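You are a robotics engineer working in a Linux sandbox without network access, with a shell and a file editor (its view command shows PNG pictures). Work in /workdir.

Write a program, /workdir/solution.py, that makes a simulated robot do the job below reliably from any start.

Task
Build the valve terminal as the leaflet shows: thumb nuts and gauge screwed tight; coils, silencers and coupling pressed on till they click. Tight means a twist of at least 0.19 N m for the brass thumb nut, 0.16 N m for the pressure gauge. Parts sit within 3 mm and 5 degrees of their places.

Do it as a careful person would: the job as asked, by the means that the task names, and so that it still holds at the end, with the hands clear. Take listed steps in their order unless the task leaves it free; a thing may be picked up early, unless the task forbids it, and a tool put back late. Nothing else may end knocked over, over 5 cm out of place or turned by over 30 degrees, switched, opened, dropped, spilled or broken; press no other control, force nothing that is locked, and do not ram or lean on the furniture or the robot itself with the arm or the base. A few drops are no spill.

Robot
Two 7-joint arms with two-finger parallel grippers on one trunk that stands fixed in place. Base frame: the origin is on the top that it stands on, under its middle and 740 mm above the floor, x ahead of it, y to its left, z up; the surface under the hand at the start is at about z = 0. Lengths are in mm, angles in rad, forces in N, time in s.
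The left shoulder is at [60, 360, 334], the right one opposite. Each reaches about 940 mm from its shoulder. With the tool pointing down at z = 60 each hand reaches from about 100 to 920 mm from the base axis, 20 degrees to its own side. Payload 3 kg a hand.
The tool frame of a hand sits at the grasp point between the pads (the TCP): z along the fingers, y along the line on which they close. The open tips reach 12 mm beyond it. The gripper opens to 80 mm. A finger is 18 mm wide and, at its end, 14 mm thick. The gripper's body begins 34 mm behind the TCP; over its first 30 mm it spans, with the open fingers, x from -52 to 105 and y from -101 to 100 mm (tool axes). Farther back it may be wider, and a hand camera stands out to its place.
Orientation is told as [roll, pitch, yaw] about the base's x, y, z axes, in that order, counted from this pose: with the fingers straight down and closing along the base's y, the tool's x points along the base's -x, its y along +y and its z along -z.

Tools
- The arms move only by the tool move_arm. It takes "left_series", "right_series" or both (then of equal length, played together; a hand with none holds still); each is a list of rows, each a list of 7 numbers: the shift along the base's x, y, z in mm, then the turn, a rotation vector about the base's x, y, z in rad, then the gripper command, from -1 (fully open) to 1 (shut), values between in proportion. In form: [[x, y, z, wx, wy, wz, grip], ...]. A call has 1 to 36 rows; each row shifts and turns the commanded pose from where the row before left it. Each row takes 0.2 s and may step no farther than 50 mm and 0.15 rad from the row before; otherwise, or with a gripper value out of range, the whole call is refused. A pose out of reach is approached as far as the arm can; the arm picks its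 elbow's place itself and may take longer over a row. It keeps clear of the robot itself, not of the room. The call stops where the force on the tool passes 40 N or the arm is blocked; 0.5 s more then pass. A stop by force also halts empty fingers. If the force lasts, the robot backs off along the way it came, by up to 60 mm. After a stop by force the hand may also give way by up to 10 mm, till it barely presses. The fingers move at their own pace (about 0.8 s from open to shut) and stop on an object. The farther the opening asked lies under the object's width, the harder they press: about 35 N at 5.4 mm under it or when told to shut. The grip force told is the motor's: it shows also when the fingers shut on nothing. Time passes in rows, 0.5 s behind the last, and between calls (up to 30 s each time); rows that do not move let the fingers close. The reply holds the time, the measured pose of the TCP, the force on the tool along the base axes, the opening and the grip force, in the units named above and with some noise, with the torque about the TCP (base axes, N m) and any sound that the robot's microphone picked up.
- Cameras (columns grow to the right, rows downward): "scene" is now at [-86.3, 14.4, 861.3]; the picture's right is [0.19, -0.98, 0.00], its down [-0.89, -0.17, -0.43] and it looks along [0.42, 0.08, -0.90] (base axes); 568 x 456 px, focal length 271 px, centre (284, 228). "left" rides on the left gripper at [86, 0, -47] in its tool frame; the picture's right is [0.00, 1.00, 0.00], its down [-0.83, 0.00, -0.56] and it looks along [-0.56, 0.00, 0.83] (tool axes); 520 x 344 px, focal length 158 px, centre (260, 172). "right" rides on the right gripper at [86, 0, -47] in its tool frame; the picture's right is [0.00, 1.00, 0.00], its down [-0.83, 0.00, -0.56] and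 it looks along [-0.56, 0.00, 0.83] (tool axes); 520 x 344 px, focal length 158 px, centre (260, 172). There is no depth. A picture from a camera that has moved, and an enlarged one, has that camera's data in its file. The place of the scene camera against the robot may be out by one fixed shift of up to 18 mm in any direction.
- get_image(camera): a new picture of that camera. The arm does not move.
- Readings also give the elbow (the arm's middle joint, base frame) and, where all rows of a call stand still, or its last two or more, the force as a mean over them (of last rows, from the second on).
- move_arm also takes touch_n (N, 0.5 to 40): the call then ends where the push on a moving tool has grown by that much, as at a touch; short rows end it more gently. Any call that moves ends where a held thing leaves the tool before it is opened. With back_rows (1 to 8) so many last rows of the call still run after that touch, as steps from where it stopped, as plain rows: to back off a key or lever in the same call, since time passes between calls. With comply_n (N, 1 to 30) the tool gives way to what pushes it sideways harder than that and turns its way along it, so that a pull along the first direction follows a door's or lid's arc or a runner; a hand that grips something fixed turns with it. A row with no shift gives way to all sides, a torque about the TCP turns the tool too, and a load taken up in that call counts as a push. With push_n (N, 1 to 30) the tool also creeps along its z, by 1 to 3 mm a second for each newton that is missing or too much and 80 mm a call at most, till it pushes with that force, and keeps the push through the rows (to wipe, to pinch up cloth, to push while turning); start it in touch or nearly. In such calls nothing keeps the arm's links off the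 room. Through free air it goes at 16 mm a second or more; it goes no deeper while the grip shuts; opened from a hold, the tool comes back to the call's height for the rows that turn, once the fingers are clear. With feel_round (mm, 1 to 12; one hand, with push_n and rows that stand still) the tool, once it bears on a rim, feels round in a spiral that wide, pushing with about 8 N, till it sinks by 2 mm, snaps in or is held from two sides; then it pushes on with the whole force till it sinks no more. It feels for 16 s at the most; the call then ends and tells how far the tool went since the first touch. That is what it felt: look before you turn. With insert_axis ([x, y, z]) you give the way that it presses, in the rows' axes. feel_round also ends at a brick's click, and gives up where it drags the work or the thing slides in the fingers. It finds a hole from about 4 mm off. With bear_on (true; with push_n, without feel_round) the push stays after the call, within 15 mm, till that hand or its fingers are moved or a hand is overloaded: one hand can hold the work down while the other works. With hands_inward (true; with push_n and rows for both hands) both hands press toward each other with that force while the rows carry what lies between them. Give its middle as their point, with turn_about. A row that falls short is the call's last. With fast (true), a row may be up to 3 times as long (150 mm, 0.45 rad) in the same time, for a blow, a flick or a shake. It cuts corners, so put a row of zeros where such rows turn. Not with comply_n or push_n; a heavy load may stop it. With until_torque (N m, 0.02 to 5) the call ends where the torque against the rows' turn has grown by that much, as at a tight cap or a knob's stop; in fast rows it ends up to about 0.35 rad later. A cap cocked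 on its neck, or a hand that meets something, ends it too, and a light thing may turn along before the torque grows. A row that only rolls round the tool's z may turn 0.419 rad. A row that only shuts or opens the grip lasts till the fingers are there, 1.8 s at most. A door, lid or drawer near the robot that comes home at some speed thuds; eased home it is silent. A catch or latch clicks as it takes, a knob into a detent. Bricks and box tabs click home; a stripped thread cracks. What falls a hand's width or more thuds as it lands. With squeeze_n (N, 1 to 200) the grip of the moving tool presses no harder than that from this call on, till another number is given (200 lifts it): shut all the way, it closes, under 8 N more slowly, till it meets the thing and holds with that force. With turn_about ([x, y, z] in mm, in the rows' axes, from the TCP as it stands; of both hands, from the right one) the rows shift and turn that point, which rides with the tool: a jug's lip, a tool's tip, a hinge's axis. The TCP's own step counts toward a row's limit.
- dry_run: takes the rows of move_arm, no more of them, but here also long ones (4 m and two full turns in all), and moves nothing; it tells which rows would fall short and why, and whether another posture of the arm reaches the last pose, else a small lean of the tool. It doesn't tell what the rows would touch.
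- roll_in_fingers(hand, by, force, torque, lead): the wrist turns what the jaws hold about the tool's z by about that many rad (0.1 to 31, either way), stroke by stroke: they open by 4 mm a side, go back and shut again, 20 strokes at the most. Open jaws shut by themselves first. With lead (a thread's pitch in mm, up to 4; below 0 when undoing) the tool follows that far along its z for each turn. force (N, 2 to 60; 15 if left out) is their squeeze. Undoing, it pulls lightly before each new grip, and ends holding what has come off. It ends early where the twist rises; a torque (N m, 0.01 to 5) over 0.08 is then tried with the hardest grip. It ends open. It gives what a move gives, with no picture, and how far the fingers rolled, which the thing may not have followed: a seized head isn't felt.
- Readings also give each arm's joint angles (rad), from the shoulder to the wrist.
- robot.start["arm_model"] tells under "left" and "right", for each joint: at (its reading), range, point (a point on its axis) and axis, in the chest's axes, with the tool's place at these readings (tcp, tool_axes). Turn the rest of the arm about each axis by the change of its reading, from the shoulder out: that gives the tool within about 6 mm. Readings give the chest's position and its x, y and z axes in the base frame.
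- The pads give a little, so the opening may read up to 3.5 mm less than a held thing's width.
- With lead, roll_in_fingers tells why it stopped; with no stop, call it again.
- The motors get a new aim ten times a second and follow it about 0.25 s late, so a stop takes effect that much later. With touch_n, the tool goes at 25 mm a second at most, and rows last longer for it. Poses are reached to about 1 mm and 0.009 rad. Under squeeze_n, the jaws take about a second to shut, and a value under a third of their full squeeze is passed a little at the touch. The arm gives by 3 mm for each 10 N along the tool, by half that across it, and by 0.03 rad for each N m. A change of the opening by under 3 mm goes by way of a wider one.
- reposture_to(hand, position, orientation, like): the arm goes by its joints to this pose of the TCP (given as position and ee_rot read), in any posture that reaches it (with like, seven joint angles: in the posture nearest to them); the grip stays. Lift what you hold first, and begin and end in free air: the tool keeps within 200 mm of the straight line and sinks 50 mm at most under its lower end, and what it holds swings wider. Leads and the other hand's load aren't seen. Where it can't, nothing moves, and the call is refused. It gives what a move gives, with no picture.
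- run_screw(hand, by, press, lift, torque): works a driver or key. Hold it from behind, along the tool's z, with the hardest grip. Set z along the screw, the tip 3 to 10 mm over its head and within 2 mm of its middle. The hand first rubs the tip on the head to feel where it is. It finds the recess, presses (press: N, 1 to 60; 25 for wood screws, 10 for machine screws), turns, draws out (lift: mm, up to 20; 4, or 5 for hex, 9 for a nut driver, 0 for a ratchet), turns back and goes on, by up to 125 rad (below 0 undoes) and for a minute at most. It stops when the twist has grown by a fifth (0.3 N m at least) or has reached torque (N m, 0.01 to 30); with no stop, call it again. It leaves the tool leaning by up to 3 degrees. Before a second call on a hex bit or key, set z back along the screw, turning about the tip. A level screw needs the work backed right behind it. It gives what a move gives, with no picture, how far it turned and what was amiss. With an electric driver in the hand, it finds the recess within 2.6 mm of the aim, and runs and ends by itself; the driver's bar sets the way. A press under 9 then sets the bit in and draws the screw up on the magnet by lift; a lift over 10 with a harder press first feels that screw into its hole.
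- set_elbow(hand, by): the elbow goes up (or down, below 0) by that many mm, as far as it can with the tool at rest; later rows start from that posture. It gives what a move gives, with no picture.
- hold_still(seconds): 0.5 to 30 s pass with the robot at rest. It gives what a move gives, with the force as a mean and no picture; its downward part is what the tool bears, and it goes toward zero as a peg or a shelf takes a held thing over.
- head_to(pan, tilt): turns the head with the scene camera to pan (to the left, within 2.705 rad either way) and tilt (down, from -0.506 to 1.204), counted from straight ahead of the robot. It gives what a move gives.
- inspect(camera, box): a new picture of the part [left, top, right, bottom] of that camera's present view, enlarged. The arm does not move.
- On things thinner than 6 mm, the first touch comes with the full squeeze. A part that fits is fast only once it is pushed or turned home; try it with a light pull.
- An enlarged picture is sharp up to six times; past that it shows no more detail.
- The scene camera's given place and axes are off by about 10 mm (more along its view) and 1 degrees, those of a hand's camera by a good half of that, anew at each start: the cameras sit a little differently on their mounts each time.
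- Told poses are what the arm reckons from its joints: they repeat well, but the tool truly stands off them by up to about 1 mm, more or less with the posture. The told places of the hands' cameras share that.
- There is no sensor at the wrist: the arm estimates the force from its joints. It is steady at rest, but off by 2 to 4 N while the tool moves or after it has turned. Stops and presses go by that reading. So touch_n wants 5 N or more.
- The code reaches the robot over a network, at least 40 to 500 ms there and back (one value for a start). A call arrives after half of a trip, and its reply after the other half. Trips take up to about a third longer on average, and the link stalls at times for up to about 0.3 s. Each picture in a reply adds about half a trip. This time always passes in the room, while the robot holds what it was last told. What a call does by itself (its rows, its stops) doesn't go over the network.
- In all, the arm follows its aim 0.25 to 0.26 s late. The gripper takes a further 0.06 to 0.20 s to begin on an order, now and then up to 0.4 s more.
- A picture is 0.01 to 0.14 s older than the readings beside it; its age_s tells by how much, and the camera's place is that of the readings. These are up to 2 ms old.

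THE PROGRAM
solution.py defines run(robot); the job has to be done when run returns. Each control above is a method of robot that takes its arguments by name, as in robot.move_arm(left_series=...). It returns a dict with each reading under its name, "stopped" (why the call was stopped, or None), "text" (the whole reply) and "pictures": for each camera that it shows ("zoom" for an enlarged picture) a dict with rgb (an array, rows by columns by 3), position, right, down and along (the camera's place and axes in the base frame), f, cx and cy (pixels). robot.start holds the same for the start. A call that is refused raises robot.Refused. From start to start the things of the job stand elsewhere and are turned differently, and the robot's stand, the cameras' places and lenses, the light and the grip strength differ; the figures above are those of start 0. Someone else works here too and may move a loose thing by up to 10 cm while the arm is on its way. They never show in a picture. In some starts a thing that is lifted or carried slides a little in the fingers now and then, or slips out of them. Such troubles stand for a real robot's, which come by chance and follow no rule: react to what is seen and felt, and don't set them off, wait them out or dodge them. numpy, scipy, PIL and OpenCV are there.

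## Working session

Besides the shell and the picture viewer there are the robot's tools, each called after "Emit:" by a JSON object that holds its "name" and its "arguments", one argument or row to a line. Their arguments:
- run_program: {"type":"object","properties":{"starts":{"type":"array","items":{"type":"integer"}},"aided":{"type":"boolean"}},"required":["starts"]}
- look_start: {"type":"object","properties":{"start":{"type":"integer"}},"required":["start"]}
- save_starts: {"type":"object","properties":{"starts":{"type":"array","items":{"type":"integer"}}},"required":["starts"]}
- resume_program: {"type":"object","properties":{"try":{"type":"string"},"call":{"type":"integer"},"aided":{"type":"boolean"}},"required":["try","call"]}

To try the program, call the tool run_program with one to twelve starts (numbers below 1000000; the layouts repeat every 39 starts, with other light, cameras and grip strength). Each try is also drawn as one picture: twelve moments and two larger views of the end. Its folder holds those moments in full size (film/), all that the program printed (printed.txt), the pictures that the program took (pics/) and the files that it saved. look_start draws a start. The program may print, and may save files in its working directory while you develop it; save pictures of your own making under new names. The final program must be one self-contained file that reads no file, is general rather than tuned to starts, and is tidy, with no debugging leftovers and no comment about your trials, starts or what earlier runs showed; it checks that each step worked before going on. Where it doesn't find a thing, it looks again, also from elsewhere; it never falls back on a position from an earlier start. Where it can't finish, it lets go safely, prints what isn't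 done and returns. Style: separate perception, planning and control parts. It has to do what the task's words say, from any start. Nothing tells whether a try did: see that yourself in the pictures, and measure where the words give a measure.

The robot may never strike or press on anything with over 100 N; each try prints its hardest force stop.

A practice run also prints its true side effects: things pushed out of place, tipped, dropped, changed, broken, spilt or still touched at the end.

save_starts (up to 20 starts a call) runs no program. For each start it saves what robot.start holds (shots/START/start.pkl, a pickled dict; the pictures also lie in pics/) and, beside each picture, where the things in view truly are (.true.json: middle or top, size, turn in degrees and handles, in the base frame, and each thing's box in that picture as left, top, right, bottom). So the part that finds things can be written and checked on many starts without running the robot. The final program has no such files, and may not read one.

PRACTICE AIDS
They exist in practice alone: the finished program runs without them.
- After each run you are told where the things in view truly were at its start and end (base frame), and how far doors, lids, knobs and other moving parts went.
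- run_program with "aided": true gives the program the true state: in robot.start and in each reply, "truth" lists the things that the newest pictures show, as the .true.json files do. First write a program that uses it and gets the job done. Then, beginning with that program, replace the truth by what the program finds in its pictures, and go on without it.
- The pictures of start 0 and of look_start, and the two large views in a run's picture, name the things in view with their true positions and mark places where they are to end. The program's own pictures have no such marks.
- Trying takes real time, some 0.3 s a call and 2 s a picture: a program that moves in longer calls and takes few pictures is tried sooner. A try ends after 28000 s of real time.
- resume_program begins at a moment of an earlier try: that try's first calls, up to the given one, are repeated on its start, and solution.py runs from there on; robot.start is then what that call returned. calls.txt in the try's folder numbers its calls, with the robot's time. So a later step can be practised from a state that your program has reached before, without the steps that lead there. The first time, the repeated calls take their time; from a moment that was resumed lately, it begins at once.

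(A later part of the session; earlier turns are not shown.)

```bash
cd /workdir && cat dev/foot.py dev/g.py dev/x3.py dev/s.sh dev/lay.py build.py dev/pics.py; ls runs | tail -30
```

```text
# ---- dev footer ----
import sys as _sys, time as _time, pickle as _pickle, traceback as _tb, os as _os
np.set_printoptions(precision=3, suppress=True, linewidth=200)
def _d(t):
    if t is None: return 'None'
    return f'{t.kind.name.split()[-1]}({t.pose[0,3]:.1f},{t.pose[1,3]:.1f},{t.pose[2,3]:.1f} y{np.degrees(bearing(t.pose[:3,0])):.1f} t{np.degrees(t.tilt()):.1f} m{t.match:.2f})'
def _t(T):
    return 'None' if T is None else f'[{T[0,3]:.1f},{T[1,3]:.1f},{T[2,3]:.1f} h{np.degrees(wrapped(heading_of(T))):.0f} l{-np.degrees(np.arctan2(T[2,0],-T[2,2])):.0f}]'
class _Proxy:
    def __init__(s, r, n=0): s._r, s.n, s.start, s.Refused, s.t, s.truth = r, n, r.start, r.Refused, 0, None
    limit, h = 1e9, 'right'
    def __getattr__(s, name):
        if name.startswith('_'): raise AttributeError(name)
        f = getattr(s._r, name)
        def g(**k):
            s.n += 1
            opts = {a: (len(b) if a.endswith('series') else np.round(b, 2).tolist() if isinstance(b, (list, float)) else b) for a, b in k.items() if a != 'insert_axis'}
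            try: r = f(**k)
            except s.Refused as e:
                print(f'  #{s.n} {name} {opts} REFUSED {e}', flush=True); s.n -= 1; raise
            s.t = r.get('time_s', s.t)
            if s.t > s.limit: raise SystemError('dev limit')
            if r.get('truth'): s.truth = r['truth']
            h = s.h = k.get('hand') or ('left' if 'left_series' in k else 'right' if 'right_series' in k else s.h)
            if name == 'dry_run': print(f'  #{s.n} dry', 'ok' if 'every row' in r['text'] else r['text'][:330].replace('\n', ' '), flush=True)
            elif h + '_position' in r and name != 'head_to':
                extra = [l for l in r['text'].split('\n') if not l.startswith(('left_', 'right_', 'chest', 'head pan', 'time_s', 'left joints', 'right joints', 'stops so'))]
                print(f'  #{s.n} t{s.t:.0f}', '' if name == 'move_arm' else name, str(opts).replace("'", '').replace('_series', ''), r[h + '_position'], r[h + '_ee_rot'], 'F', r[h + '_force'], 'T', r[h + '_wrist_torque'][2], 'o', r[h + '_opening'], 'q', np.round(r[h + '_joint angles'], 1).tolist() if name != 'move_arm' or len(k[h + '_series']) > 8 else '', *extra, flush=True)
            else: print(f'  #{s.n} {name}', *opts.values(), flush=True)
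            return r
        return g
def _wrap(owner, name, show):
    f = owner[name] if isinstance(owner, dict) else getattr(owner, name)
    def g(*a, **k):
        t = _time.process_time(); r = f(*a, **k); t = _time.process_time() - t
        if not (name in ('plan', 'drag') and not a[-2 if name == 'plan' else -1]): print(f'{name}:', show(r, *a), f'cpu{t:.1f}' if t > .5 else '', flush=True); return r
    owner.__setitem__(name, g) if isinstance(owner, dict) else setattr(owner, name, g)
_wrap(Bench, 'take_stock', lambda r, *a: _dump('stock', *a) + ' '.join(_d(t) for t in r))
_wrap(Planner, 'plan', lambda r, s, step, things, *a: f'{step.part.name} of {len(things)}: ' + (f'{r.side} cost {r.cost:.1f} {_d(r.thing)} {_t(r.pick.tool)} w{r.grasp.width} o{r.pick.opening} c{r.pick.cost:.1f}' if r else 'None'))
def _true(kind, p):
    T = [t for t in (_R[0].truth or []) if 'centre' in t and kind.name.split()[-1] in t['name']]
    if not T: return ''
    t = min(T, key=lambda t: norm(np.array(t['centre']) - p))
    return f"TRUE-est {np.round(np.array(t['centre']) - p, 1)} y{t['yaw']} t{t['tilt']}"
_wrap(globals(), 'fit_load', lambda r, v, t, l: _dump('load', v, t, l) + f'{_d(l)} -> {_d(r)} ' + _true(l.kind, carried(t, r.middle)))
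_wrap(globals(), 'calibrate', lambda r, v, *a: f'{np.r_[difference(np.eye(4), r[0])]} {r[1][:2,3]} {bearing(r[1][:3,0]):.4f} agree {r[2]:.2f}/{len(v)}')
_wrap(globals(), 'find_manifold', lambda r, *a: _d(r))
_wrap(globals(), 'find_leaflet', lambda r, *a: _d(r))
_wrap(globals(), 'fit_seated', lambda r, v, t, o: _dump('seated', v, t, o) + f'{_d(t)} -> {_d(r)} ' + _true(t.kind, t.middle))
_wrap(Planner, 'drag', lambda r, *a: f'{r.side} {_t(r.pick.tool)} {r.drag}' if r else 'None')
_wrap(Planner, 'stroke', lambda r, *a: f'{r.side} {_t(r.tool)} o{r.opening} a{r.angle:.1f} c{r.cost:.1f}' if r else 'None')
_fit = fit_pose
def fit_pose(*a, **k):
    r = _fit(*a, **k); who = _sys._getframe(1).f_code.co_name
    if who not in ('best_fit', '<listcomp>', 'fit_load', 'fit_seated'): print(f'fit[{who}]: {_d(a[1])} -> {_d(r)}', _dump(who, a, k, r), _true(r.kind, r.middle), flush=True)
    return r
class _Pickler(_pickle.Pickler):
    def persistent_id(s, o):
        if isinstance(o, _Proxy): return 'robot'
        if isinstance(o, (Kind, type)):
            for n, v in globals().items():
                if v is o: return n
    def reducer_override(s, o):
        return (View, o._args) if isinstance(o, View) else NotImplemented
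_vi = View.__init__
def _v(s, *a): _vi(s, *a); s._args = a
View.__init__ = _v
_R, LIMIT = [None], 260
def _dump(name, *a):
    if not _R[0]: return ''
    with open(f'd_{_R[0].n}_{name}.pkl', 'wb') as f: _Pickler(f).dump(a)
    return ''
def _restore(path, robot):
    class U(_pickle.Unpickler):
        def persistent_load(s, n): return robot if n == 'robot' else globals()[n]
    return U(open(path, 'rb')).load()
_persist = Job.persist
def _p(s, action, *a):
    print(f'== {action.__name__} {len(s.bench.seated)} {a[0].part.name if a and isinstance(a[0], Step) else ""} call {s.robot.n} t{s.robot.t:.0f}', flush=True)
    with open(f'state_{s.robot.n}.pkl', 'wb') as f: _Pickler(f).dump(s.__dict__)
    s.robot.limit = s.robot.t + LIMIT if s.robot.t else 1e9
    return _persist(s, action, *a)
Job.persist = _p
_run = run
def run(robot):
    out = _sys.stdout; _sys.stdout = open('out.txt', 'w'); t = _time.time()
    robot = _R[0] = _Proxy(robot, RESUME[1] if RESUME else 0); robot.t = robot.start.get('time_s', 0)
    if RESUME:
        def init(s, r):
            s.__dict__.update(_restore(f'/workdir/runs/{RESUME[0]}/state_{RESUME[1]}.pkl', r))
        Job.__init__, Job.prepare = init, lambda s: None
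    try: (globals().get('experiment') or _run)(robot)
    except Exception: print(_tb.format_exc()); print(_tb.format_exc()[-600:], file=out)
    print(f'END t{robot.t:.0f} real {_time.time() - t:.0f} cpu {_time.process_time():.0f}', flush=True)
    _sys.stdout = out
import sys,glob,time
_s=''.join(open(f).read().rstrip('\n')+'\n\n\n' for f in sorted(glob.glob('/workdir/src/[a-f]_*.py')))+open('/workdir/dev/foot.py').read()
open('/tmp/g_src.py','w').write(_s)
exec(compile(_s,'/tmp/g_src.py','exec'))
def state(run,n):
    j=Job.__new__(Job); j.__dict__.update(_restore(f'/workdir/runs/{run}/state_{n}.pkl',None)); return j
def dump(run,n,name): return _restore(f'/workdir/runs/{run}/d_{n}_{name}.pkl',None)
def experiment(robot):
    j=Job(robot); j.prepare(); j.build()
    s=STEPS[14]; robot.limit=1e9
    st=j.grip_on_thread(s,0); j.sight_on_seat(s); j.arm.screw(min(st.angle,1.5),3.0,0.1); j.sight_on_seat(s); j.arm.grip(st.opening); j.arm.rise(); j.withdraw()
#!/bin/bash
# shorten log lines
sed -e 's/TRUE-est/TE/g; s/stopped in row/ST/; s/; the commanded pose is now the measured one//; s/until_torque/ut/; s/ (\(left\|right\) hand)//; s/ q $//; s/ q  / /' | cut -c1-${1:-200}
import json,glob,numpy as np
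B={0:(355,100),18:(355,100),1:(355,0),2:(355,0),7:(355,0),3:(355,-100),8:(355,-100),13:(355,-100),4:(305,-100),5:(305,0),6:(355,-200),12:(355,-200),9:(355,50),10:(355,-300),11:(355,-150),14:(355,-400),19:(355,-400),15:(255,-150),16:(305,-50),17:(355,-50)}
def truth(s):
    T={}
    for f in glob.glob(f'/workdir/shots/{s}/pics/*.true.json'):
        for t in json.load(open(f))['things']:
            if 'centre' in t: T[(t['name'],*t['centre'])]=t
    return list(T.values())
"""build.py final | dev [run call] [experiment file]"""
import sys,glob
s=''.join(open(f).read().rstrip('\n')+'\n\n\n' for f in sorted(glob.glob('/workdir/src/[a-f]_*.py'))).rstrip('\n')+'\n'
a=sys.argv[1:]
if a[0]=='dev':
    s+=open('/workdir/dev/foot.py').read()+f'RESUME={(a[1],int(a[2])) if len(a)>2 else None}\n'
    if a[-1].endswith('.py'): s+=open(a[-1]).read()
compile(s,'solution.py','exec')
open('/workdir/solution.py','w').write(s); print(len(s.splitlines()),'lines')
import sys,glob
from u import *
def picfiles(run):
    run=sorted(glob.glob(f'/workdir/runs/{run}'))[0]
    ns=[int(l.split()[0]) for l in open(run+'/calls.txt') if l.split()[-1] in('inspect','get_image')]
    fs=sorted([f for f in glob.glob(run+'/pics/*.png') if '/000_' not in f],key=lambda f:int(f.split('/')[-1].split('_')[0]))
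    return dict(zip(ns[len(ns)-len(fs):],fs))
if __name__=='__main__':
    F=picfiles(sys.argv[1]); ims=[]
    for n in sys.argv[2:]:
        im=cv2.imread(F[int(n)])[...,::-1].copy(); cv2.putText(im,n,(3,16),0,.6,(255,0,0),2); ims.append(im)
    show(grid(ims,min(3,len(ims))))
002_start1
003_start0
004_start0
005_start1
005_start11
005_start8
006_start3
007_start3
008_start3
009_start0
010_start0
010_start14
010_start3
010_start9
011_start14
012_start0
012_start3
013_start3
014_start3
015_start3
016_start3
017_start3
018_start0
018_start14
018_start15
018_start3
018_start6
018_start9
```

```bash
cd /workdir && grep -n "^==\|trying\|giving\|not done\|END\|looking" runs/018_start3/out.txt | cut -c1-160; echo; grep -n "^==\|trying\|giving\|not done\|END\|looking" runs/018_start6/out.txt | cut -c1-160
```

```text
73:== put_on 0 seal plate call 56 t79
101:== put_on 1 seal plate call 76 t116
133:== put_on 2 seal plate call 100 t162
165:== put_on 3 seal plate call 124 t198
195:== put_on 4 solenoid valve call 146 t227
223:== put_on 5 solenoid valve call 166 t256
252:== put_on 6 blanking block call 187 t284
285:== put_on 7 solenoid valve call 212 t328
316:trying again: the right arm finds no way to [249. 333. 132.]
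374:== put_on 8 clamp bar call 285 t432
425:== put_on 9 thumb nut call 323 t506
456:== screw 10 thumb nut call 346 t532
490:== put_on 10 thumb nut call 377 t611
521:== screw 11 thumb nut call 400 t646
562:== screw 11 thumb nut call 438 t762
583:== screw 11 thumb nut call 456 t802
598:== put_on 11 valve coil call 468 t818
624:== put_on 12 valve coil call 486 t840
654:== put_on 13 valve coil call 508 t868
686:== put_on 14 pressure gauge call 532 t899
719:== screw 15 pressure gauge call 557 t926
756:== put_on 15 hose coupling call 591 t1005
787:== put_on 16 silencer call 614 t1034
819:== put_on 17 silencer call 638 t1061
1172:END t1324 real 1880 cpu 172

75:== put_on 0 seal plate call 58 t88
105:== put_on 1 seal plate call 80 t133
132:== put_on 2 seal plate call 99 t160
163:== put_on 3 seal plate call 122 t195
209:== put_on 4 solenoid valve call 158 t243
243:== put_on 5 solenoid valve call 184 t281
273:trying again: the left arm stopped short: out of reach
503:END t545 real 673 cpu 125
```

```bash
cd /workdir && sed -n '521,598p;719,830p' runs/018_start3/out.txt | dev/s.sh 190
```

```text
== screw 11 thumb nut call 400 t646
stroke: left [338.7,-207.2,83.5 h25 l0] o32.5 a4.4 c2.5 
  #401 dry ok
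  #402 t655  {right: 34} [-246.3, -702.4, 319.5] [-0.003, 0.0, -2.297] F [1.3, -3.4, -0.6] T 0.08 o 32.7 q [-2.0, -0.3, -0.3, 2.4, -0.1, 1.0, 0.1]
  #403 dry ok
  #404 t664  {left: 36} [591.7, 535.8, 329.3] [-0.005, -0.007, 1.215] F [-1.4, -0.8, 1.2] T -0.07 o 32.3 q [-0.1, 0.0, -0.2, 2.0, 0.0, 1.1, 0.9]
  #405 t671  {left: 26} [337.9, -207.2, 113.4] [-0.005, 0.0, 0.435] F [-2.6, 0.4, 0.2] T 0.13 o 32.3 q [0.9, 0.6, 0.3, 1.9, -0.2, 0.7, 1.7]
  #406 t672  {left: 1} [337.7, -207.1, 105.2] [-0.005, 0.0, 0.435] F [-1.5, 0.2, 0.6] T 0.17 o 32.3
  #407 t672  {left: 1} [338.9, -206.9, 104.2] [-0.005, 0.0, 0.435] F [-1.7, -0.8, 0.5] T 0.13 o 32.3
  #408 t673  {left: 1} [338.8, -206.9, 104.2] [-0.005, 0.0, 0.435] F [-1.9, -0.7, 0.3] T 0.12 o 32.3
  #409 t674  {left: 1} [338.5, -207.1, 105.1] [-0.005, 0.0, 0.435] F [-2.3, -0.7, 0.4] T 0.1 o 32.3
  #410 t676  {left: 4, touch_n: 8} [338.5, -206.8, 89.2] [-0.005, 0.0, 0.435] F [0.0, -0.4, 0.2] T 0.07 o 32.3
  #411 t676  {left: 1} [339.1, -207.8, 89.5] [-0.009, 0.0, 0.434] F [2.5, -2.8, 0.5] T 0.04 o 24.1
  #412 t679  {left: 11, ut: 0.45} [339.0, -208.2, 88.8] [-0.005, 0.0, 2.318] F [1.1, -2.1, -2.1] T -0.04 o 24.1 q [0.3, 0.9, 1.0, 1.8, -1.0, 0.9, -2.3]
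  #413 t684  {left: 14} [339.0, -208.1, 89.1] [-0.009, -0.002, 0.431] F [1.8, -4.0, -2.2] T -0.29 o 23.4 q [0.9, 0.6, 0.3, 1.9, -0.2, 0.7, 1.7]
  #414 t688  {left: 11, ut: 0.45} [339.1, -208.2, 88.4] [-0.004, -0.002, 2.316] F [-1.1, -0.9, 2.0] T 0.13 o 23.4 q [0.3, 0.9, 1.0, 1.8, -1.0, 0.9, -2.3]
  #415 t693  {left: 14} [339.0, -207.8, 87.7] [-0.007, -0.002, 0.439] F [3.3, -3.1, 0.0] T 0.03 o 24.1 q [0.9, 0.6, 0.3, 1.9, -0.2, 0.7, 1.7]
  #416 t696  {left: 11, ut: 0.45} [339.1, -207.9, 87.2] [-0.005, 0.0, 2.316] F [-2.4, -2.7, 0.0] T 0.33 o 24.1 q [0.3, 0.9, 1.0, 1.8, -1.0, 0.9, -2.3]
  #417 t701  {left: 14} [338.4, -208.2, 87.8] [-0.007, -0.003, 0.433] F [-1.4, -3.0, 2.4] T 0.05 o 23.8 q [0.9, 0.6, 0.2, 1.9, -0.2, 0.7, 1.7]
  #418 t704  {left: 11, ut: 0.45} [339.3, -208.5, 87.0] [-0.003, 0.0, 2.316] F [2.9, -5.5, -0.7] T 0.13 o 23.8 q [0.3, 0.9, 1.0, 1.8, -1.0, 0.9, -2.3]
  #419 t709  {left: 14} [338.9, -208.1, 87.0] [-0.01, 0.0, 0.436] F [2.3, -5.0, -1.4] T 0.1 o 23.8 q [0.9, 0.6, 0.2, 1.9, -0.2, 0.7, 1.7]
  #420 t712  {left: 11, ut: 0.45} [338.9, -208.1, 86.4] [-0.002, 0.004, 2.318] F [1.3, -6.3, 0.4] T -0.11 o 23.8 q [0.3, 0.9, 1.0, 1.8, -1.0, 0.9, -2.3]
  #421 t717  {left: 14} [338.5, -208.1, 86.3] [-0.011, -0.002, 0.437] F [2.3, -3.5, -0.1] T -0.08 o 23.8 q [0.9, 0.6, 0.2, 1.9, -0.2, 0.6, 1.7]
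  #422 t720  {left: 11, ut: 0.45} [339.0, -208.4, 85.7] [-0.002, 0.002, 2.318] F [0.9, -5.7, -0.1] T 0.16 o 23.8 q [0.3, 0.9, 0.9, 1.8, -1.0, 0.9, -2.3]
  #423 t725  {left: 14} [338.1, -208.1, 85.5] [-0.009, -0.002, 0.429] F [0.3, -5.2, 2.3] T 0.25 o 23.8 q [0.9, 0.6, 0.2, 1.9, -0.2, 0.7, 1.7]
  #424 t728  {left: 11, ut: 0.45} [339.6, -208.7, 85.1] [-0.004, 0.002, 2.316] F [1.1, -5.1, -0.1] T -0.11 o 23.4 q [0.3, 0.9, 0.9, 1.8, -0.9, 0.9, -2.3]
  #425 t732  {left: 14} [339.1, -207.8, 85.1] [-0.009, -0.002, 0.435] F [2.7, -5.0, 0.4] T -0.06 o 24.1 q [0.9, 0.6, 0.2, 1.9, -0.2, 0.6, 1.7]
  #426 t735  {left: 11, ut: 0.45} [339.0, -207.8, 84.5] [-0.004, 0.002, 2.316] F [0.7, -3.9, -0.4] T -0.21 o 24.1 q [0.3, 0.9, 0.9, 1.8, -0.9, 0.9, -2.3]
  #427 t740  {left: 14} [338.5, -208.0, 84.1] [-0.009, -0.007, 0.429] F [2.3, -7.7, -0.1] T -0.04 o 23.4 q [0.9, 0.6, 0.2, 1.9, -0.2, 0.6, 1.7]
  #428 t741  {left: 2, ut: 0.45} [338.5, -207.6, 84.0] [-0.009, -0.007, -0.177] F [-0.9, -3.2, 0.3] T -0.14 o 23.4
  #429 t744  {left: 5} [339.3, -207.6, 83.9] [-0.007, -0.004, 0.433] F [2.5, -7.3, 0.8] T -0.02 o 23.4
  #430 t748  {left: 21, ut: 0.33} [339.2, -207.9, 83.7] [-0.005, -0.009, -0.806] F [0.8, 3.1, -2.2] T -0.03 o 23.4 q [0.7, 0.7, 0.4, 1.9, -0.4, 0.7, 0.6] ST 14: the torque grew by the amount
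  #431 t751  {left: 7} [339.3, -207.6, 83.7] [-0.002, 0.003, 0.43] F [3.9, -2.9, -0.6] T 0.1 o 24.1
  #432 t754  {left: 21, ut: 0.33} [338.8, -207.7, 83.8] [-0.002, 0.002, -0.058] F [0.1, 0.3, 0.1] T -0.18 o 23.4 q [0.9, 0.6, 0.3, 1.9, -0.2, 0.7, 1.2] ST 7: the torque grew by the amount as
  #433 t756  {left: 5} [339.2, -207.7, 83.4] [-0.005, -0.004, 0.442] F [-1.6, -1.9, -0.3] T 0.01 o 23.4
  #434 t757  {left: 21, ut: 0.33} [339.3, -207.7, 83.3] [-0.005, -0.003, 0.412] F [1.1, -0.3, 1.3] T -0.1 o 23.4 q [1.0, 0.6, 0.2, 1.9, -0.2, 0.6, 1.6] ST 2: the torque grew by the amount as
  #435 t759  {left: 4} [339.0, -208.2, 83.3] [-0.002, 0.005, 0.438] F [1.2, -3.7, 0.5] T 0.03 o 23.4
  #436 t761  {left: 1} [339.0, -208.2, 83.2] [0.0, 0.005, 0.438] F [1.3, -1.2, 0.7] T 0.03 o 32.3
  #437 t762  {left: 2} [338.7, -206.9, 113.9] [0.0, 0.005, 0.436] F [2.2, 0.3, 1.2] T -0.15 o 32.3
  #438 inspect left [168, 144, 340, 258]
fit_seated: nut(338.7,-207.2,68.0 y0.0 t0.0 m1.00) -> nut(338.5,-207.2,68.4 y0.0 t0.0 m0.95) TE [ 0.3 -0.8 -0.5] y-140.0 t0 
== screw 11 thumb nut call 438 t762
stroke: left [338.6,8.8,83.5 h36 l0] o32.5 a4.4 c1.7 
  #439 dry ok
  #440 t764  {left: 6} [338.6, 9.7, 113.5] [-0.005, 0.0, 0.63] F [1.4, -0.3, -0.1] T -0.05 o 32.3
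  #441 t765  {left: 1} [339.2, 9.0, 99.9] [-0.002, -0.002, 0.628] F [0.3, -0.2, -0.4] T 0.04 o 32.3
  #442 t766  {left: 4, touch_n: 8} [338.9, 9.2, 84.2] [-0.002, -0.002, 0.628] F [0.6, -0.5, -0.3] T -0.01 o 32.3
  #443 t768  {left: 1} [339.5, 8.3, 84.4] [-0.005, -0.002, 0.628] F [2.4, -2.5, -0.9] T -0.1 o 23.4
  #444 t774  {left: 21, ut: 0.33} [339.3, 7.8, 84.2] [0.0, -0.002, -1.073] F [-2.7, 2.7, 1.3] T 0.18 o 23.4 q [0.5, 0.2, 0.4, 2.6, -0.3, 0.4, 0.0] ST 19: the torque grew by the amount asked
  #445 t778  {left: 8} [339.1, 8.0, 83.9] [-0.005, 0.0, 0.625] F [1.4, -2.5, -0.5] T -0.14 o 23.8
  #446 t779  {left: 21, ut: 0.33} [339.1, 8.0, 84.0] [-0.002, 0.002, 0.368] F [2.5, -1.7, 2.6] T 0.07 o 23.4 q [0.7, 0.2, 0.2, 2.6, -0.1, 0.4, 1.3] ST 4: the torque grew by the amount asked
  #447 t781  {left: 4} [339.3, 8.3, 83.6] [-0.004, 0.002, 0.64] F [2.1, -3.3, 0.7] T 0.19 o 24.1
  #448 t787  {left: 21, ut: 0.33} [338.7, 8.5, 83.8] [-0.003, 0.0, -0.787] F [-1.6, 0.8, -1.5] T -0.04 o 23.4 q [0.5, 0.2, 0.3, 2.6, -0.2, 0.4, 0.3] ST 16: the torque grew by the amount aske
  #449 t790  {left: 7} [339.2, 8.4, 83.5] [-0.007, 0.001, 0.634] F [2.4, -1.4, 3.2] T -0.01 o 23.8
  #450 t792  {left: 21, ut: 0.32} [339.1, 8.2, 83.6] [-0.005, -0.004, 0.281] F [1.0, 0.1, 0.6] T -0.19 o 23.4 q [0.7, 0.2, 0.2, 2.6, -0.1, 0.3, 1.3] ST 6: the torque grew by the amount asked
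  #451 t794  {left: 4} [339.8, 8.7, 83.3] [0.0, 0.002, 0.639] F [3.5, -1.7, -1.0] T 0.13 o 23.8
  #452 t796  {left: 21, ut: 0.32} [339.0, 8.2, 83.4] [-0.003, 0.0, 0.072] F [0.2, -1.3, 1.0] T -0.14 o 23.4 q [0.7, 0.2, 0.2, 2.6, -0.1, 0.3, 1.1] ST 7: the torque grew by the amount asked
  #453 t799  {left: 5} [339.4, 8.6, 84.2] [-0.005, 0.002, 0.634] F [3.4, -2.6, 2.8] T -0.19 o 23.4
  #454 t801  {left: 1} [339.4, 8.6, 84.1] [-0.005, 0.002, 0.634] F [1.8, -1.5, 1.8] T -0.17 o 32.3
  #455 t802  {left: 2} [338.6, 8.8, 114.1] [-0.005, 0.002, 0.634] F [1.5, -0.7, 1.4] T -0.19 o 32.3
  #456 inspect left [164, 142, 341, 259]
fit_seated: nut(338.6,8.8,68.0 y0.0 t0.0 m1.00) -> nut(338.6,8.7,68.4 y0.0 t0.0 m0.95) TE [ 0.4 -0.8 -0.5] y-160.0 t0 
== screw 11 thumb nut call 456 t802
stroke: left [338.7,-207.2,83.5 h25 l0] o32.5 a4.4 c1.5 
  #457 dry ok
  #458 t804  {left: 6} [338.6, -207.5, 114.4] [0.002, 0.003, 0.443] F [0.4, 0.3, 2.1] T -0.04 o 32.3
  #459 t805  {left: 1} [338.7, -207.3, 100.2] [0.0, 0.006, 0.435] F [0.7, -1.5, 2.1] T -0.16 o 32.3
  #460 t806  {left: 4, touch_n: 8} [339.0, -207.4, 84.0] [0.0, 0.006, 0.435] F [1.1, -0.1, -0.7] T 0.11 o 32.3
  #461 t808  {left: 1} [339.2, -207.9, 84.1] [-0.002, 0.006, 0.435] F [2.0, -0.7, 0.1] T 0.13 o 23.4
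  #462 t808  {left: 21, ut: 0.33} [339.6, -207.8, 84.0] [-0.004, 0.005, 0.396] F [-0.3, -0.2, -1.1] T 0.08 o 23.8 q [1.0, 0.6, 0.2, 1.9, -0.1, 0.6, 1.6] ST 2: the torque grew by the amount a
  #463 t811  {left: 4} [339.1, -208.0, 84.1] [0.002, 0.002, 0.431] F [1.1, -1.9, -0.5] T 0.1 o 23.4
  #464 t812  {left: 21, ut: 0.33} [339.5, -207.9, 84.1] [-0.002, 0.002, 0.384] F [-1.4, -2.0, -1.7] T -0.08 o 23.8 q [1.0, 0.6, 0.2, 1.9, -0.2, 0.7, 1.6] ST 2: the torque grew by the amount 
  #465 t814  {left: 4} [339.1, -208.0, 84.1] [-0.004, 0.004, 0.44] F [0.5, -5.9, -0.6] T -0.03 o 23.4
  #466 t817  {left: 1} [339.1, -208.0, 84.0] [0.0, 0.004, 0.438] F [-1.1, -0.5, 0.3] T 0.02 o 32.7
  #467 t818  {left: 2} [338.5, -206.3, 113.9] [0.0, 0.002, 0.438] F [-1.5, -2.6, -1.6] T -0.08 o 32.7
  #468 inspect left [167, 144, 339, 258]
fit_seated: nut(338.7,-207.2,68.0 y0.0 t0.0 m1.00) -> nut(338.7,-207.5,68.8 y0.0 t0.0 m0.94) TE [ 0.3 -0.8 -0.5] y-140.0 t0 
== put_on 11 valve coil call 468 t818
== screw 15 pressure gauge call 557 t926
stroke: left [286.7,-129.2,58.0 h25 l0] o41.0 a4.4 c0.2 
  #558 dry ok
  #559 t928  {left: 6} [287.1, -130.2, 112.6] [-0.005, 0.007, 0.443] F [2.5, -2.1, 1.8] T -0.28 o 40.6
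  #560 t930  {left: 2} [287.2, -130.0, 75.2] [-0.005, 0.007, 0.438] F [4.0, -2.0, 2.6] T -0.14 o 40.6
  #561 t930  {left: 1} [287.5, -129.9, 76.4] [0.002, 0.004, 0.448] F [3.9, -1.9, 1.7] T -0.24 o 40.6
  #562 t931  {left: 1} [287.3, -129.7, 76.2] [-0.007, 0.007, 0.439] F [4.0, -1.4, 2.1] T -0.17 o 40.6
  #563 t932  {left: 1} [287.4, -129.8, 76.3] [-0.007, 0.007, 0.44] F [3.8, -1.6, 2.2] T -0.18 o 40.6
  #564 t934  {left: 5, touch_n: 8} [287.4, -129.4, 59.1] [0.0, 0.004, 0.44] F [-1.5, -0.1, 2.3] T 0.2 o 40.6
  #565 t934  {left: 1, touch_n: 8} [287.2, -129.6, 59.4] [0.002, 0.004, 0.44] F [-0.1, -0.2, -0.3] T -0.04 o 40.6
  #566 t935  {left: 1, touch_n: 8} [287.8, -129.8, 58.8] [0.003, 0.009, 0.433] F [1.1, 0.1, -0.2] T -0.01 o 40.6
  #567 t936  {left: 1, touch_n: 8} [287.1, -129.9, 59.0] [0.003, 0.007, 0.433] F [0.2, 0.9, -0.2] T 0.02 o 40.6
  #568 t937  {left: 1} [286.8, -130.1, 59.2] [-0.002, 0.0, 0.433] F [0.2, 0.9, -0.2] T -0.1 o 34.6
  #569 t941  {left: 11, ut: 0.45} [287.3, -130.0, 58.3] [-0.003, 0.009, 2.32] F [-4.9, 1.1, -1.4] T 0.14 o 34.6 q [0.2, 0.8, 0.9, 2.2, -1.0, 0.7, -2.1]
  #570 t945  {left: 14} [287.1, -129.8, 58.5] [-0.002, 0.004, 0.442] F [-2.1, -1.9, -2.4] T 0.08 o 34.6 q [0.9, 0.5, 0.3, 2.2, -0.3, 0.4, 1.8]
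  #571 t948  {left: 11, ut: 0.45} [287.1, -129.9, 57.9] [-0.003, 0.007, 2.318] F [-3.2, 4.9, -1.1] T 0.04 o 34.6 q [0.2, 0.8, 0.9, 2.2, -1.0, 0.7, -2.1]
  #572 t952  {left: 14} [287.0, -129.7, 57.7] [-0.004, 0.006, 0.433] F [0.4, 3.8, 1.1] T 0.03 o 34.6 q [0.9, 0.5, 0.2, 2.2, -0.3, 0.4, 1.7]
  #573 t954  {left: 5, ut: 0.45} [287.1, -129.8, 57.5] [-0.005, 0.007, -1.442] F [-3.1, -0.1, -2.2] T 0.09 o 34.6
  #574 t957  {left: 8} [287.0, -129.7, 57.4] [0.0, 0.0, 0.438] F [-0.9, -1.6, 0.7] T -0.06 o 34.6
  #575 t963  {left: 21, ut: 0.3} [287.0, -129.7, 57.2] [0.0, 0.003, -0.949] F [-1.6, 1.5, -2.8] T 0.26 o 34.6 q [0.6, 0.5, 0.5, 2.2, -0.5, 0.5, 0.6] ST 15: the torque grew by the amount aske
  #576 t966  {left: 7} [287.1, -129.9, 57.8] [0.003, 0.002, 0.441] F [1.8, -4.5, 1.3] T 0.09 o 34.3
  #577 t971  {left: 21, ut: 0.3} [286.7, -129.7, 57.6] [0.003, 0.0, -1.566] F [-5.0, 3.8, -3.7] T -0.05 o 34.3 q [0.5, 0.6, 0.6, 2.2, -0.7, 0.5, 0.0]
  #578 t974  {left: 8} [286.5, -129.9, 58.0] [-0.005, 0.002, 0.433] F [-0.8, -2.8, -1.0] T -0.06 o 34.6
  #579 t980  {left: 21, ut: 0.3} [286.7, -129.3, 57.8] [-0.003, 0.002, -1.051] F [-2.7, 3.7, -1.7] T 0.24 o 34.6 q [0.6, 0.5, 0.5, 2.2, -0.5, 0.5, 0.5] ST 17: the torque grew by the amount a
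  #580 t982  {left: 7} [287.1, -129.7, 58.0] [0.0, -0.002, 0.438] F [0.7, -0.5, 0.9] T 0.26 o 34.6
  #581 t987  {left: 21, ut: 0.27} [287.0, -129.8, 57.8] [0.0, -0.003, -1.567] F [-1.5, -1.1, -3.1] T -0.14 o 34.6 q [0.5, 0.6, 0.6, 2.2, -0.6, 0.5, 0.0]
  #582 t990  {left: 8} [286.9, -129.8, 57.9] [-0.003, 0.0, 0.44] F [0.5, -1.8, -1.2] T -0.17 o 34.6
  #583 t994  {left: 21, ut: 0.23} [286.9, -129.6, 57.8] [-0.004, -0.002, -0.693] F [0.3, 0.4, -0.2] T -0.12 o 34.6 q [0.7, 0.5, 0.4, 2.2, -0.5, 0.5, 0.8] ST 13: the torque grew by the amount
  #584 t997  {left: 6} [286.7, -130.0, 57.8] [0.002, 0.002, 0.445] F [2.2, -1.6, 1.1] T 0.02 o 34.6
  #585 t998  {left: 21, ut: 0.21} [286.7, -130.0, 57.8] [0.002, 0.002, 0.409] F [0.6, -1.4, -0.3] T 0.03 o 34.6 q [0.9, 0.5, 0.2, 2.2, -0.2, 0.4, 1.7] ST 2: the torque grew by the amount ask
  #586 t1000  {left: 4} [286.8, -129.8, 57.8] [0.0, 0.002, 0.44] F [1.8, -3.4, -0.6] T 0.14 o 34.6
  #587 t1001  {left: 21, ut: 0.21} [286.8, -129.8, 57.8] [0.002, 0.002, 0.405] F [-2.2, -1.1, -0.3] T -0.3 o 34.6 q [0.9, 0.5, 0.2, 2.2, -0.2, 0.4, 1.7] ST 2: the torque grew by the amount a
  #588 t1003  {left: 4} [286.9, -129.8, 57.6] [0.002, 0.002, 0.437] F [-2.0, -0.9, 0.1] T -0.31 o 34.6
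  #589 t1004  {left: 1} [287.2, -128.9, 57.7] [0.002, 0.002, 0.437] F [-2.7, 0.1, -0.4] T -0.26 o 40.6
  #590 t1005  {left: 2} [286.3, -129.3, 114.3] [-0.002, 0.001, 0.436] F [-2.1, -1.4, -1.4] T -0.2 o 40.6
  #591 inspect left [169, 116, 343, 232]
fit_seated: gauge(286.7,-129.2,22.0 y0.0 t0.0 m1.00) -> gauge(287.2,-129.2,20.8 y0.0 t0.2 m0.88) TE [ 0.3 -0.8 -0.5] y163.0 t0 
== put_on 15 hose coupling call 591 t1005
plan: hose coupling of 1: left cost 1.5 coupling(443.4,-281.1,-0.0 y110.1 t0.0 m0.92) [443.4,-281.1,28.0 h-60 l0] w17 o35 c0.0 
  #592 dry ok
  #593 t1009  {left: 11} [443.4, -281.1, 130.3] [-0.003, -0.002, -1.045] F [-4.9, 0.5, -0.5] T -0.06 o 34.6 q [0.7, 0.9, 0.4, 1.3, -0.4, 1.0, 0.2]
  #594 inspect left [138, 55, 385, 218]
take_stock: coupling(443.4,-281.3,-0.0 y104.9 t0.0 m0.93) silencer(483.1,-213.8,-0.0 y86.9 t0.0 m0.81) cpu0.8
plan: hose coupling of 1: left cost 1.5 coupling(443.4,-281.3,-0.0 y104.9 t0.0 m0.93) [443.4,-281.3,28.0 h-60 l0] w17 o35 c0.0 
  #595 t1012  {left: 4} [443.3, -281.6, 54.1] [-0.003, -0.002, -1.044] F [-4.5, 1.5, -1.2] T 0.04 o 34.6
  #596 inspect left [176, 156, 331, 258]
fit[fetch]: coupling(443.4,-281.3,-0.0 y104.9 t0.0 m0.93) -> coupling(443.6,-281.6,0.0 y103.2 t0.0 m0.89)  
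fit[fetch]: coupling(443.6,-281.6,0.0 y103.2 t0.0 m0.89) -> coupling(443.5,-281.5,0.0 y110.3 t0.0 m0.91)  
  #597 t1013  {left: 1} [443.4, -281.6, 54.4] [-0.003, -0.002, -1.044] F [-4.8, 1.4, -1.0] T -0.01 o 34.6
  #598 t1015  {left: 7, touch_n: 8} [443.7, -281.6, 28.5] [-0.003, -0.002, -1.044] F [1.3, 0.1, 0.6] T -0.02 o 34.6
  #599 t1016  {left: 1} [443.8, -281.5, 28.3] [-0.003, -0.002, -1.044] F [1.6, 0.1, 0.5] T 0.01 o 16.5
  #600 t1017  {left: 5} [444.3, -281.2, 130.1] [-0.003, 0.0, -1.044] F [1.1, 0.1, -1.8] T -0.21 o 16.5
  #601 dry ok
  #602 t1020  {left: 8} [287.5, -68.6, 130.5] [0.002, 0.0, 0.012] F [1.0, -1.7, 0.5] T -0.1 o 16.5
  #603 t1021  {left: 2} [287.1, -68.9, 73.1] [-0.004, -0.007, 0.0] F [1.7, -2.1, -0.1] T -0.04 o 16.5
  #604 inspect left [160, 184, 330, 297]
fit_load: coupling(0.2,0.0,28.5 y-180.0 t179.9 m1.00) -> coupling(0.2,0.0,27.8 y-180.0 t180.0 m0.86)  
  #605 t1022  {left: 1} [287.5, -69.3, 61.4] [-0.004, -0.007, 0.0] F [0.8, 0.2, -0.1] T -0.15 o 16.5
  #606 t1023  {left: 1} [286.3, -69.5, 61.8] [-0.003, 0.002, 0.002] F [1.2, 0.3, -0.5] T -0.18 o 16.5
  #607 t1024  {left: 1} [286.0, -69.1, 60.6] [-0.003, 0.002, 0.0] F [1.8, 0.6, -0.4] T -0.17 o 16.5
  #608 t1024  {left: 1} [287.3, -69.2, 60.5] [-0.003, 0.002, 0.0] F [1.0, 0.9, -0.1] T -0.1 o 16.5
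  #609 t1027  {left: 11, push_n: 8, comply_n: 3} [287.1, -70.1, 49.5] [0.0, 0.009, 0.007] F [1.8, -0.9, 7.2] T -0.06 o 16.5 q [0.8, 0.4, 0.3, 2.4, -0.3, 0.4, 1.3]
  #610 t1029  {left: 7, push_n: 8, comply_n: 3} [287.1, -70.1, 49.4] [0.0, 0.009, 0.005] F [1.6, -0.7, 8.0] T -0.05 o 16.5
  #611 t1031  {left: 8, push_n: 16, comply_n: 3} [286.9, -70.0, 44.3] [-0.002, 0.005, 0.005] F [-1.5, 2.1, 15.7] T 0.02 o 16.5 heard: snap
  #612 t1033  {left: 1} [286.9, -70.0, 44.4] [0.0, 0.007, 0.005] F [1.8, -0.1, 0.3] T 0.06 o 25.4
  #613 t1034  {left: 3} [286.7, -68.4, 107.2] [0.0, 0.007, 0.005] F [2.2, -1.9, -1.2] T -0.07 o 25.4
  #614 inspect left [188, 137, 313, 219]
fit_seated: coupling(286.6,-69.2,16.0 y0.0 t0.0 m1.00) -> coupling(286.9,-69.3,16.2 y0.0 t0.1 m0.90)  
== put_on 16 silencer call 614 t1034
plan: silencer of 1: left cost 1.2 silencer(483.1,-213.8,-0.0 y86.9 t0.0 m0.81) [483.1,-213.8,41.0 h-45 l0] w16 o34 c0.0 
  #615 t1036  {left: 1} [286.9, -69.3, 113.0] [0.0, 0.007, 0.007] F [1.8, -1.2, -0.3] T -0.08 o 34.3
  #616 dry ok
  #617 t1038  {left: 7} [483.7, -213.4, 142.3] [0.007, 0.009, -0.784] F [-0.5, 0.0, 0.1] T -0.13 o 34.3
  #618 inspect left [131, 52, 375, 213]
take_stock: silencer(483.2,-213.7,-0.0 y-157.5 t0.0 m0.88) cpu0.9
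plan: silencer of 1: left cost 1.0 silencer(483.2,-213.7,-0.0 y-157.5 t0.0 m0.88) [483.2,-213.7,41.0 h-45 l0] w16 o34 c0.0 
  #619 t1041  {left: 4} [483.1, -213.8, 64.0] [0.001, 0.002, -0.778] F [1.4, 0.1, -0.2] T -0.12 o 34.3
  #620 inspect left [167, 148, 338, 262]
fit[fetch]: silencer(483.2,-213.7,-0.0 y-157.5 t0.0 m0.88) -> silencer(483.2,-213.9,-0.0 y-153.3 t0.0 m0.89)  TE [-0.2 -1.1  0.5] y45.0 t0
fit[fetch]: silencer(483.2,-213.9,-0.0 y-153.3 t0.0 m0.89) -> silencer(483.2,-213.8,-0.0 y-149.1 t0.0 m0.92)  TE [-0.2 -1.2  0.5] y45.0 t0
  #621 t1042  {left: 1} [483.1, -213.9, 64.2] [0.001, 0.0, -0.778] F [1.3, -0.2, -0.1] T -0.13 o 34.3
  #622 t1044  {left: 7, touch_n: 8} [483.1, -213.4, 39.9] [0.001, 0.002, -0.778] F [-0.2, 0.1, 0.9] T 0.2 o 34.3
  #623 t1045  {left: 1, touch_n: 8} [483.3, -213.4, 40.2] [0.001, 0.0, -0.778] F [0.0, 0.0, 0.0] T -0.02 o 34.3
  #624 t1046  {left: 1, touch_n: 8} [483.3, -213.4, 40.2] [0.001, 0.002, -0.778] F [0.2, 0.1, 0.1] T 0.01 o 34.3
  #625 t1046  {left: 1, touch_n: 8} [483.3, -213.4, 40.2] [0.001, 0.002, -0.778] F [-0.1, -0.1, -0.2] T -0.01 o 34.3
  #626 t1048  {left: 1} [483.3, -213.5, 40.2] [0.001, 0.0, -0.778] F [0.0, -0.2, -0.2] T -0.01 o 14.9
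  #627 t1050  {left: 5} [483.3, -213.0, 141.1] [0.001, 0.002, -0.778] F [0.1, -1.3, -0.9] T -0.17 o 14.9
  #628 dry ok
  #629 t1052  {left: 7} [287.2, -9.0, 141.7] [0.0, 0.005, -0.387] F [2.1, -0.6, -0.3] T -0.22 o 14.9
  #630 t1053  {left: 2} [286.9, -8.7, 85.0] [0.0, 0.007, -0.389] F [-0.2, 0.6, -0.6] T -0.01 o 14.9
  #631 inspect left [153, 174, 338, 296]
fit_load: silencer(-0.2,0.0,40.2 y180.0 t179.9 m1.00) -> silencer(-0.2,0.0,40.2 y180.0 t179.9 m0.87) TE [ 0.1 -0.3 -0.3] y68.0 t0 
  #632 t1054  {left: 1} [286.7, -9.4, 72.4] [0.0, 0.007, -0.389] F [-0.3, 0.7, -0.9] T -0.01 o 14.9
  #633 t1054  {left: 1} [286.7, -9.3, 72.5] [0.0, 0.007, -0.389] F [-0.6, 0.4, -1.2] T -0.07 o 14.9
  #634 t1055  {left: 1} [286.6, -9.1, 73.7] [0.0, 0.007, -0.389] F [-0.2, 0.2, -1.5] T -0.09 o 14.9
  #635 t1058  {left: 12, push_n: 8, comply_n: 3} [286.0, -9.5, 56.5] [0.002, 0.009, -0.381] F [-2.1, 1.2, 9.7] T 0.01 o 14.9 q [0.6, 0.3, 0.3, 2.6, -0.3, 0.3, 0.9] heard: snap
  #636 t1060  {left: 1} [286.1, -9.4, 56.4] [0.002, 0.007, -0.379] F [-0.2, -1.5, 0.1] T -0.04 o 23.8
  #637 t1061  {left: 2} [286.2, -8.7, 110.2] [0.005, 0.016, -0.379] F [-0.8, -1.2, 0.1] T -0.15 o 23.8
  #638 inspect left [170, 130, 327, 234]
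fit_seated: silencer(286.6,-9.2,16.0 y0.0 t0.0 m1.00) -> silencer(286.8,-9.3,16.0 y0.0 t0.1 m0.94) TE [ 0.4 -0.8  0.5] y68.0 t0 
== put_on 17 silencer call 638 t1061
  #639 t1062  {left: 1} [286.1, -9.0, 114.0] [0.005, 0.016, -0.38] F [-0.2, -1.0, -1.0] T -0.1 o 79.9
  #640 dry ok
  #641 t1064  {left: 4} [324.7, -101.8, 149.3] [0.01, 0.009, 0.01] F [0.1, -0.4, 0.1] T -0.2 o 79.9
  #642 inspect left [0, 0, 264, 175]
  #643 inspect left [0, 112, 264, 287]
  #644 inspect left [256, 0, 520, 175]
  #645 inspect left [256, 112, 520, 287]
take_stock: thing(468.0,-26.9,0.0 y0.0 t0.0 m0.00) cpu6.7
  #646 dry ok
  #647 t1072  {left: 2} [301.1, -52.8, 148.9] [0.002, 0.003, 0.007] F [0.2, -2.2, -0.2] T -0.16 o 79.9
  #648 inspect left [0, 0, 264, 175]
```

```bash
cd /workdir && ls runs/018_start3 | grep -v "pkl$" ; cat runs/018_start3/printed.txt | cut -c1-300 | tail -30; sed -n '819,1172p' runs/018_start3/out.txt | grep -v "^  #" | cut -c1-220 | head -60; grep -n "take_stock" runs/018_start3/out.txt | head -1 | cut -c1-1500
```

```text
calls.txt
film
film.png
out.txt
pics
printed.txt
solution.py
^^^
  File "solution.py", line 1492, in swing
    self.follow(tools)
    ~~~~~~~~~~~^^^^^^^
  File "solution.py", line 1412, in follow
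    reply = self.play(chunk, **options)
  File "solution.py", line 1402, in play
    reply = self.read(self.robot.move_arm(**{self.side + "_series": self.rows(tools, openings)}, **options))
                      ~~~~~~~~~~~~~~~~~~~^^^^^^^^^^^^^^^^^^^^^^^^^^^^^^^^^^^^^^^^^^^^^^^^^^^^^^^^^^^^^^^^^^
  File "solution.py", line 1950, in g
    if s.t > s.limit: raise SystemError('dev limit')
                      ^^^^^^^^^^^^^^^^^^^^^^^^^^^^^^
SystemError: dev limit

== put_on 17 silencer call 638 t1061
take_stock: thing(468.0,-26.9,0.0 y0.0 t0.0 m0.00) cpu6.7
take_stock: thing(466.1,147.5,0.0 y0.0 t0.0 m0.00) thing(466.4,-59.9,0.0 y0.0 t0.0 m0.00) cpu7.4
take_stock:  cpu8.5
take_stock:  
take_stock:  
take_stock: silencer(180.3,-159.6,9.0 y-79.9 t90.0 m0.96) thing(464.8,106.4,0.0 y0.0 t0.0 m0.00) thing(465.0,-33.3,0.0 y0.0 t0.0 m0.00) cpu4.7
plan: silencer of 1: left cost 26.8 silencer(180.3,-159.6,9.0 y-79.9 t90.0 m0.96) [186.1,-192.1,13.2 h-80 l0] w16 o34 c3.1 
take_stock: silencer(178.6,-160.4,9.0 y105.5 t90.0 m0.82) cpu1.4
plan: silencer of 1: None 
drag: None 
plan: silencer of 1: None 
drag: None 
take_stock:  
plan: silencer of 1: None 
drag: None 
take_stock:  
plan: silencer of 1: None 
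drag: None 
take_stock: thing(468.3,-92.0,0.0 y0.0 t0.0 m0.00) cpu6.8
plan: silencer of 1: None 
drag: None 
take_stock: gauge(59.6,-638.1,18.0 y-95.2 t90.0 m0.46) holder(271.0,-368.2,0.0 y90.6 t0.0 m0.95) cpu2.0
plan: silencer of 1: None 
drag: None 
take_stock:  
plan: silencer of 1: None 
drag: None 
take_stock:  cpu0.6
plan: silencer of 1: None 
drag: None 
take_stock: silencer(179.6,-160.6,9.0 y-78.0 t90.0 m0.93) thing(464.3,66.0,0.0 y0.0 t0.0 m0.00) cpu6.6
plan: silencer of 1: left cost 29.2 silencer(179.6,-160.6,9.0 y-78.0 t90.0 m0.93) [186.5,-192.8,13.2 h-78 l0] w16 o34 c5.7 
take_stock: silencer(178.4,-160.3,9.0 y106.6 t90.0 m0.82) cpu1.3
plan: silencer of 1: None 
drag: None 
plan: silencer of 1: None 
drag: None 
take_stock:  cpu1.3
plan: silencer of 1: None 
drag: None 
take_stock:  
plan: silencer of 1: None 
drag: None 
take_stock:  
plan: silencer of 1: None 
drag: None 
take_stock:  
plan: silencer of 1: None 
drag: None 
take_stock: holder(269.9,-371.4,0.0 y90.1 t0.0 m1.02) cpu5.9
plan: silencer of 1: None 
drag: None 
take_stock:  cpu1.3
plan: silencer of 1: None 
drag: None 
take_stock:  
plan: silencer of 1: None 
drag: None 
take_stock:  cpu4.9
72:take_stock: plate(276.8,264.0,10.0 y176.4 t0.0 m0.87) plate(276.2,157.9,10.0 y-176.8 t0.0 m0.88) plate(282.0,215.7,10.0 y-169.8 t0.0 m0.87) plate(276.9,94.6,10.0 y174.7 t0.0 m0.85) block(494.0,323.4,0.0 y124.8 t0.0 m0.91) nut(443.6,-507.1,0.0 y133.4 t0.0 m0.89) nut(377.8,-320.7,0.0 y145.2 t0.0 m0.93) coil(481.7,-163.7,0.0 y142.1 t0.0 m0.78) coil(406.5,95.5,0.0 y-169.0 t0.0 m0.78) coil(182.6,-33.6,0.0 y146.2 t0.0 m0.79) valve(411.5,204.8,0.0 y-91.9 t0.0 m0.62) valve(192.6,202.6,0.0 y160.3 t0.0 m0.65) bar(495.6,34.6,0.0 y83.0 t0.0 m0.87) cap(429.0,410.3,0.0 y-144.1 t0.0 m0.75) cap(354.6,410.4,0.0 y-138.9 t0.0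 m0.78) coupling(442.7,-281.0,0.0 y143.9 t0.0 m0.88) valve(251.0,330.2,0.0 y164.4 t0.0 m0.47) holder(270.8,-371.4,0.0 y89.8 t0.0 m1.01) gauge(172.0,-96.2,0.0 y51.1 t0.0 m0.75) silencer(481.6,-214.0,0.0 y69.1 t0.0 m0.61) silencer(250.2,-140.4,0.0 y63.4 t0.0 m0.77) thing(402.8,-496.5,0.0 y0.0 t0.0 m0.00) cpu4.8
```

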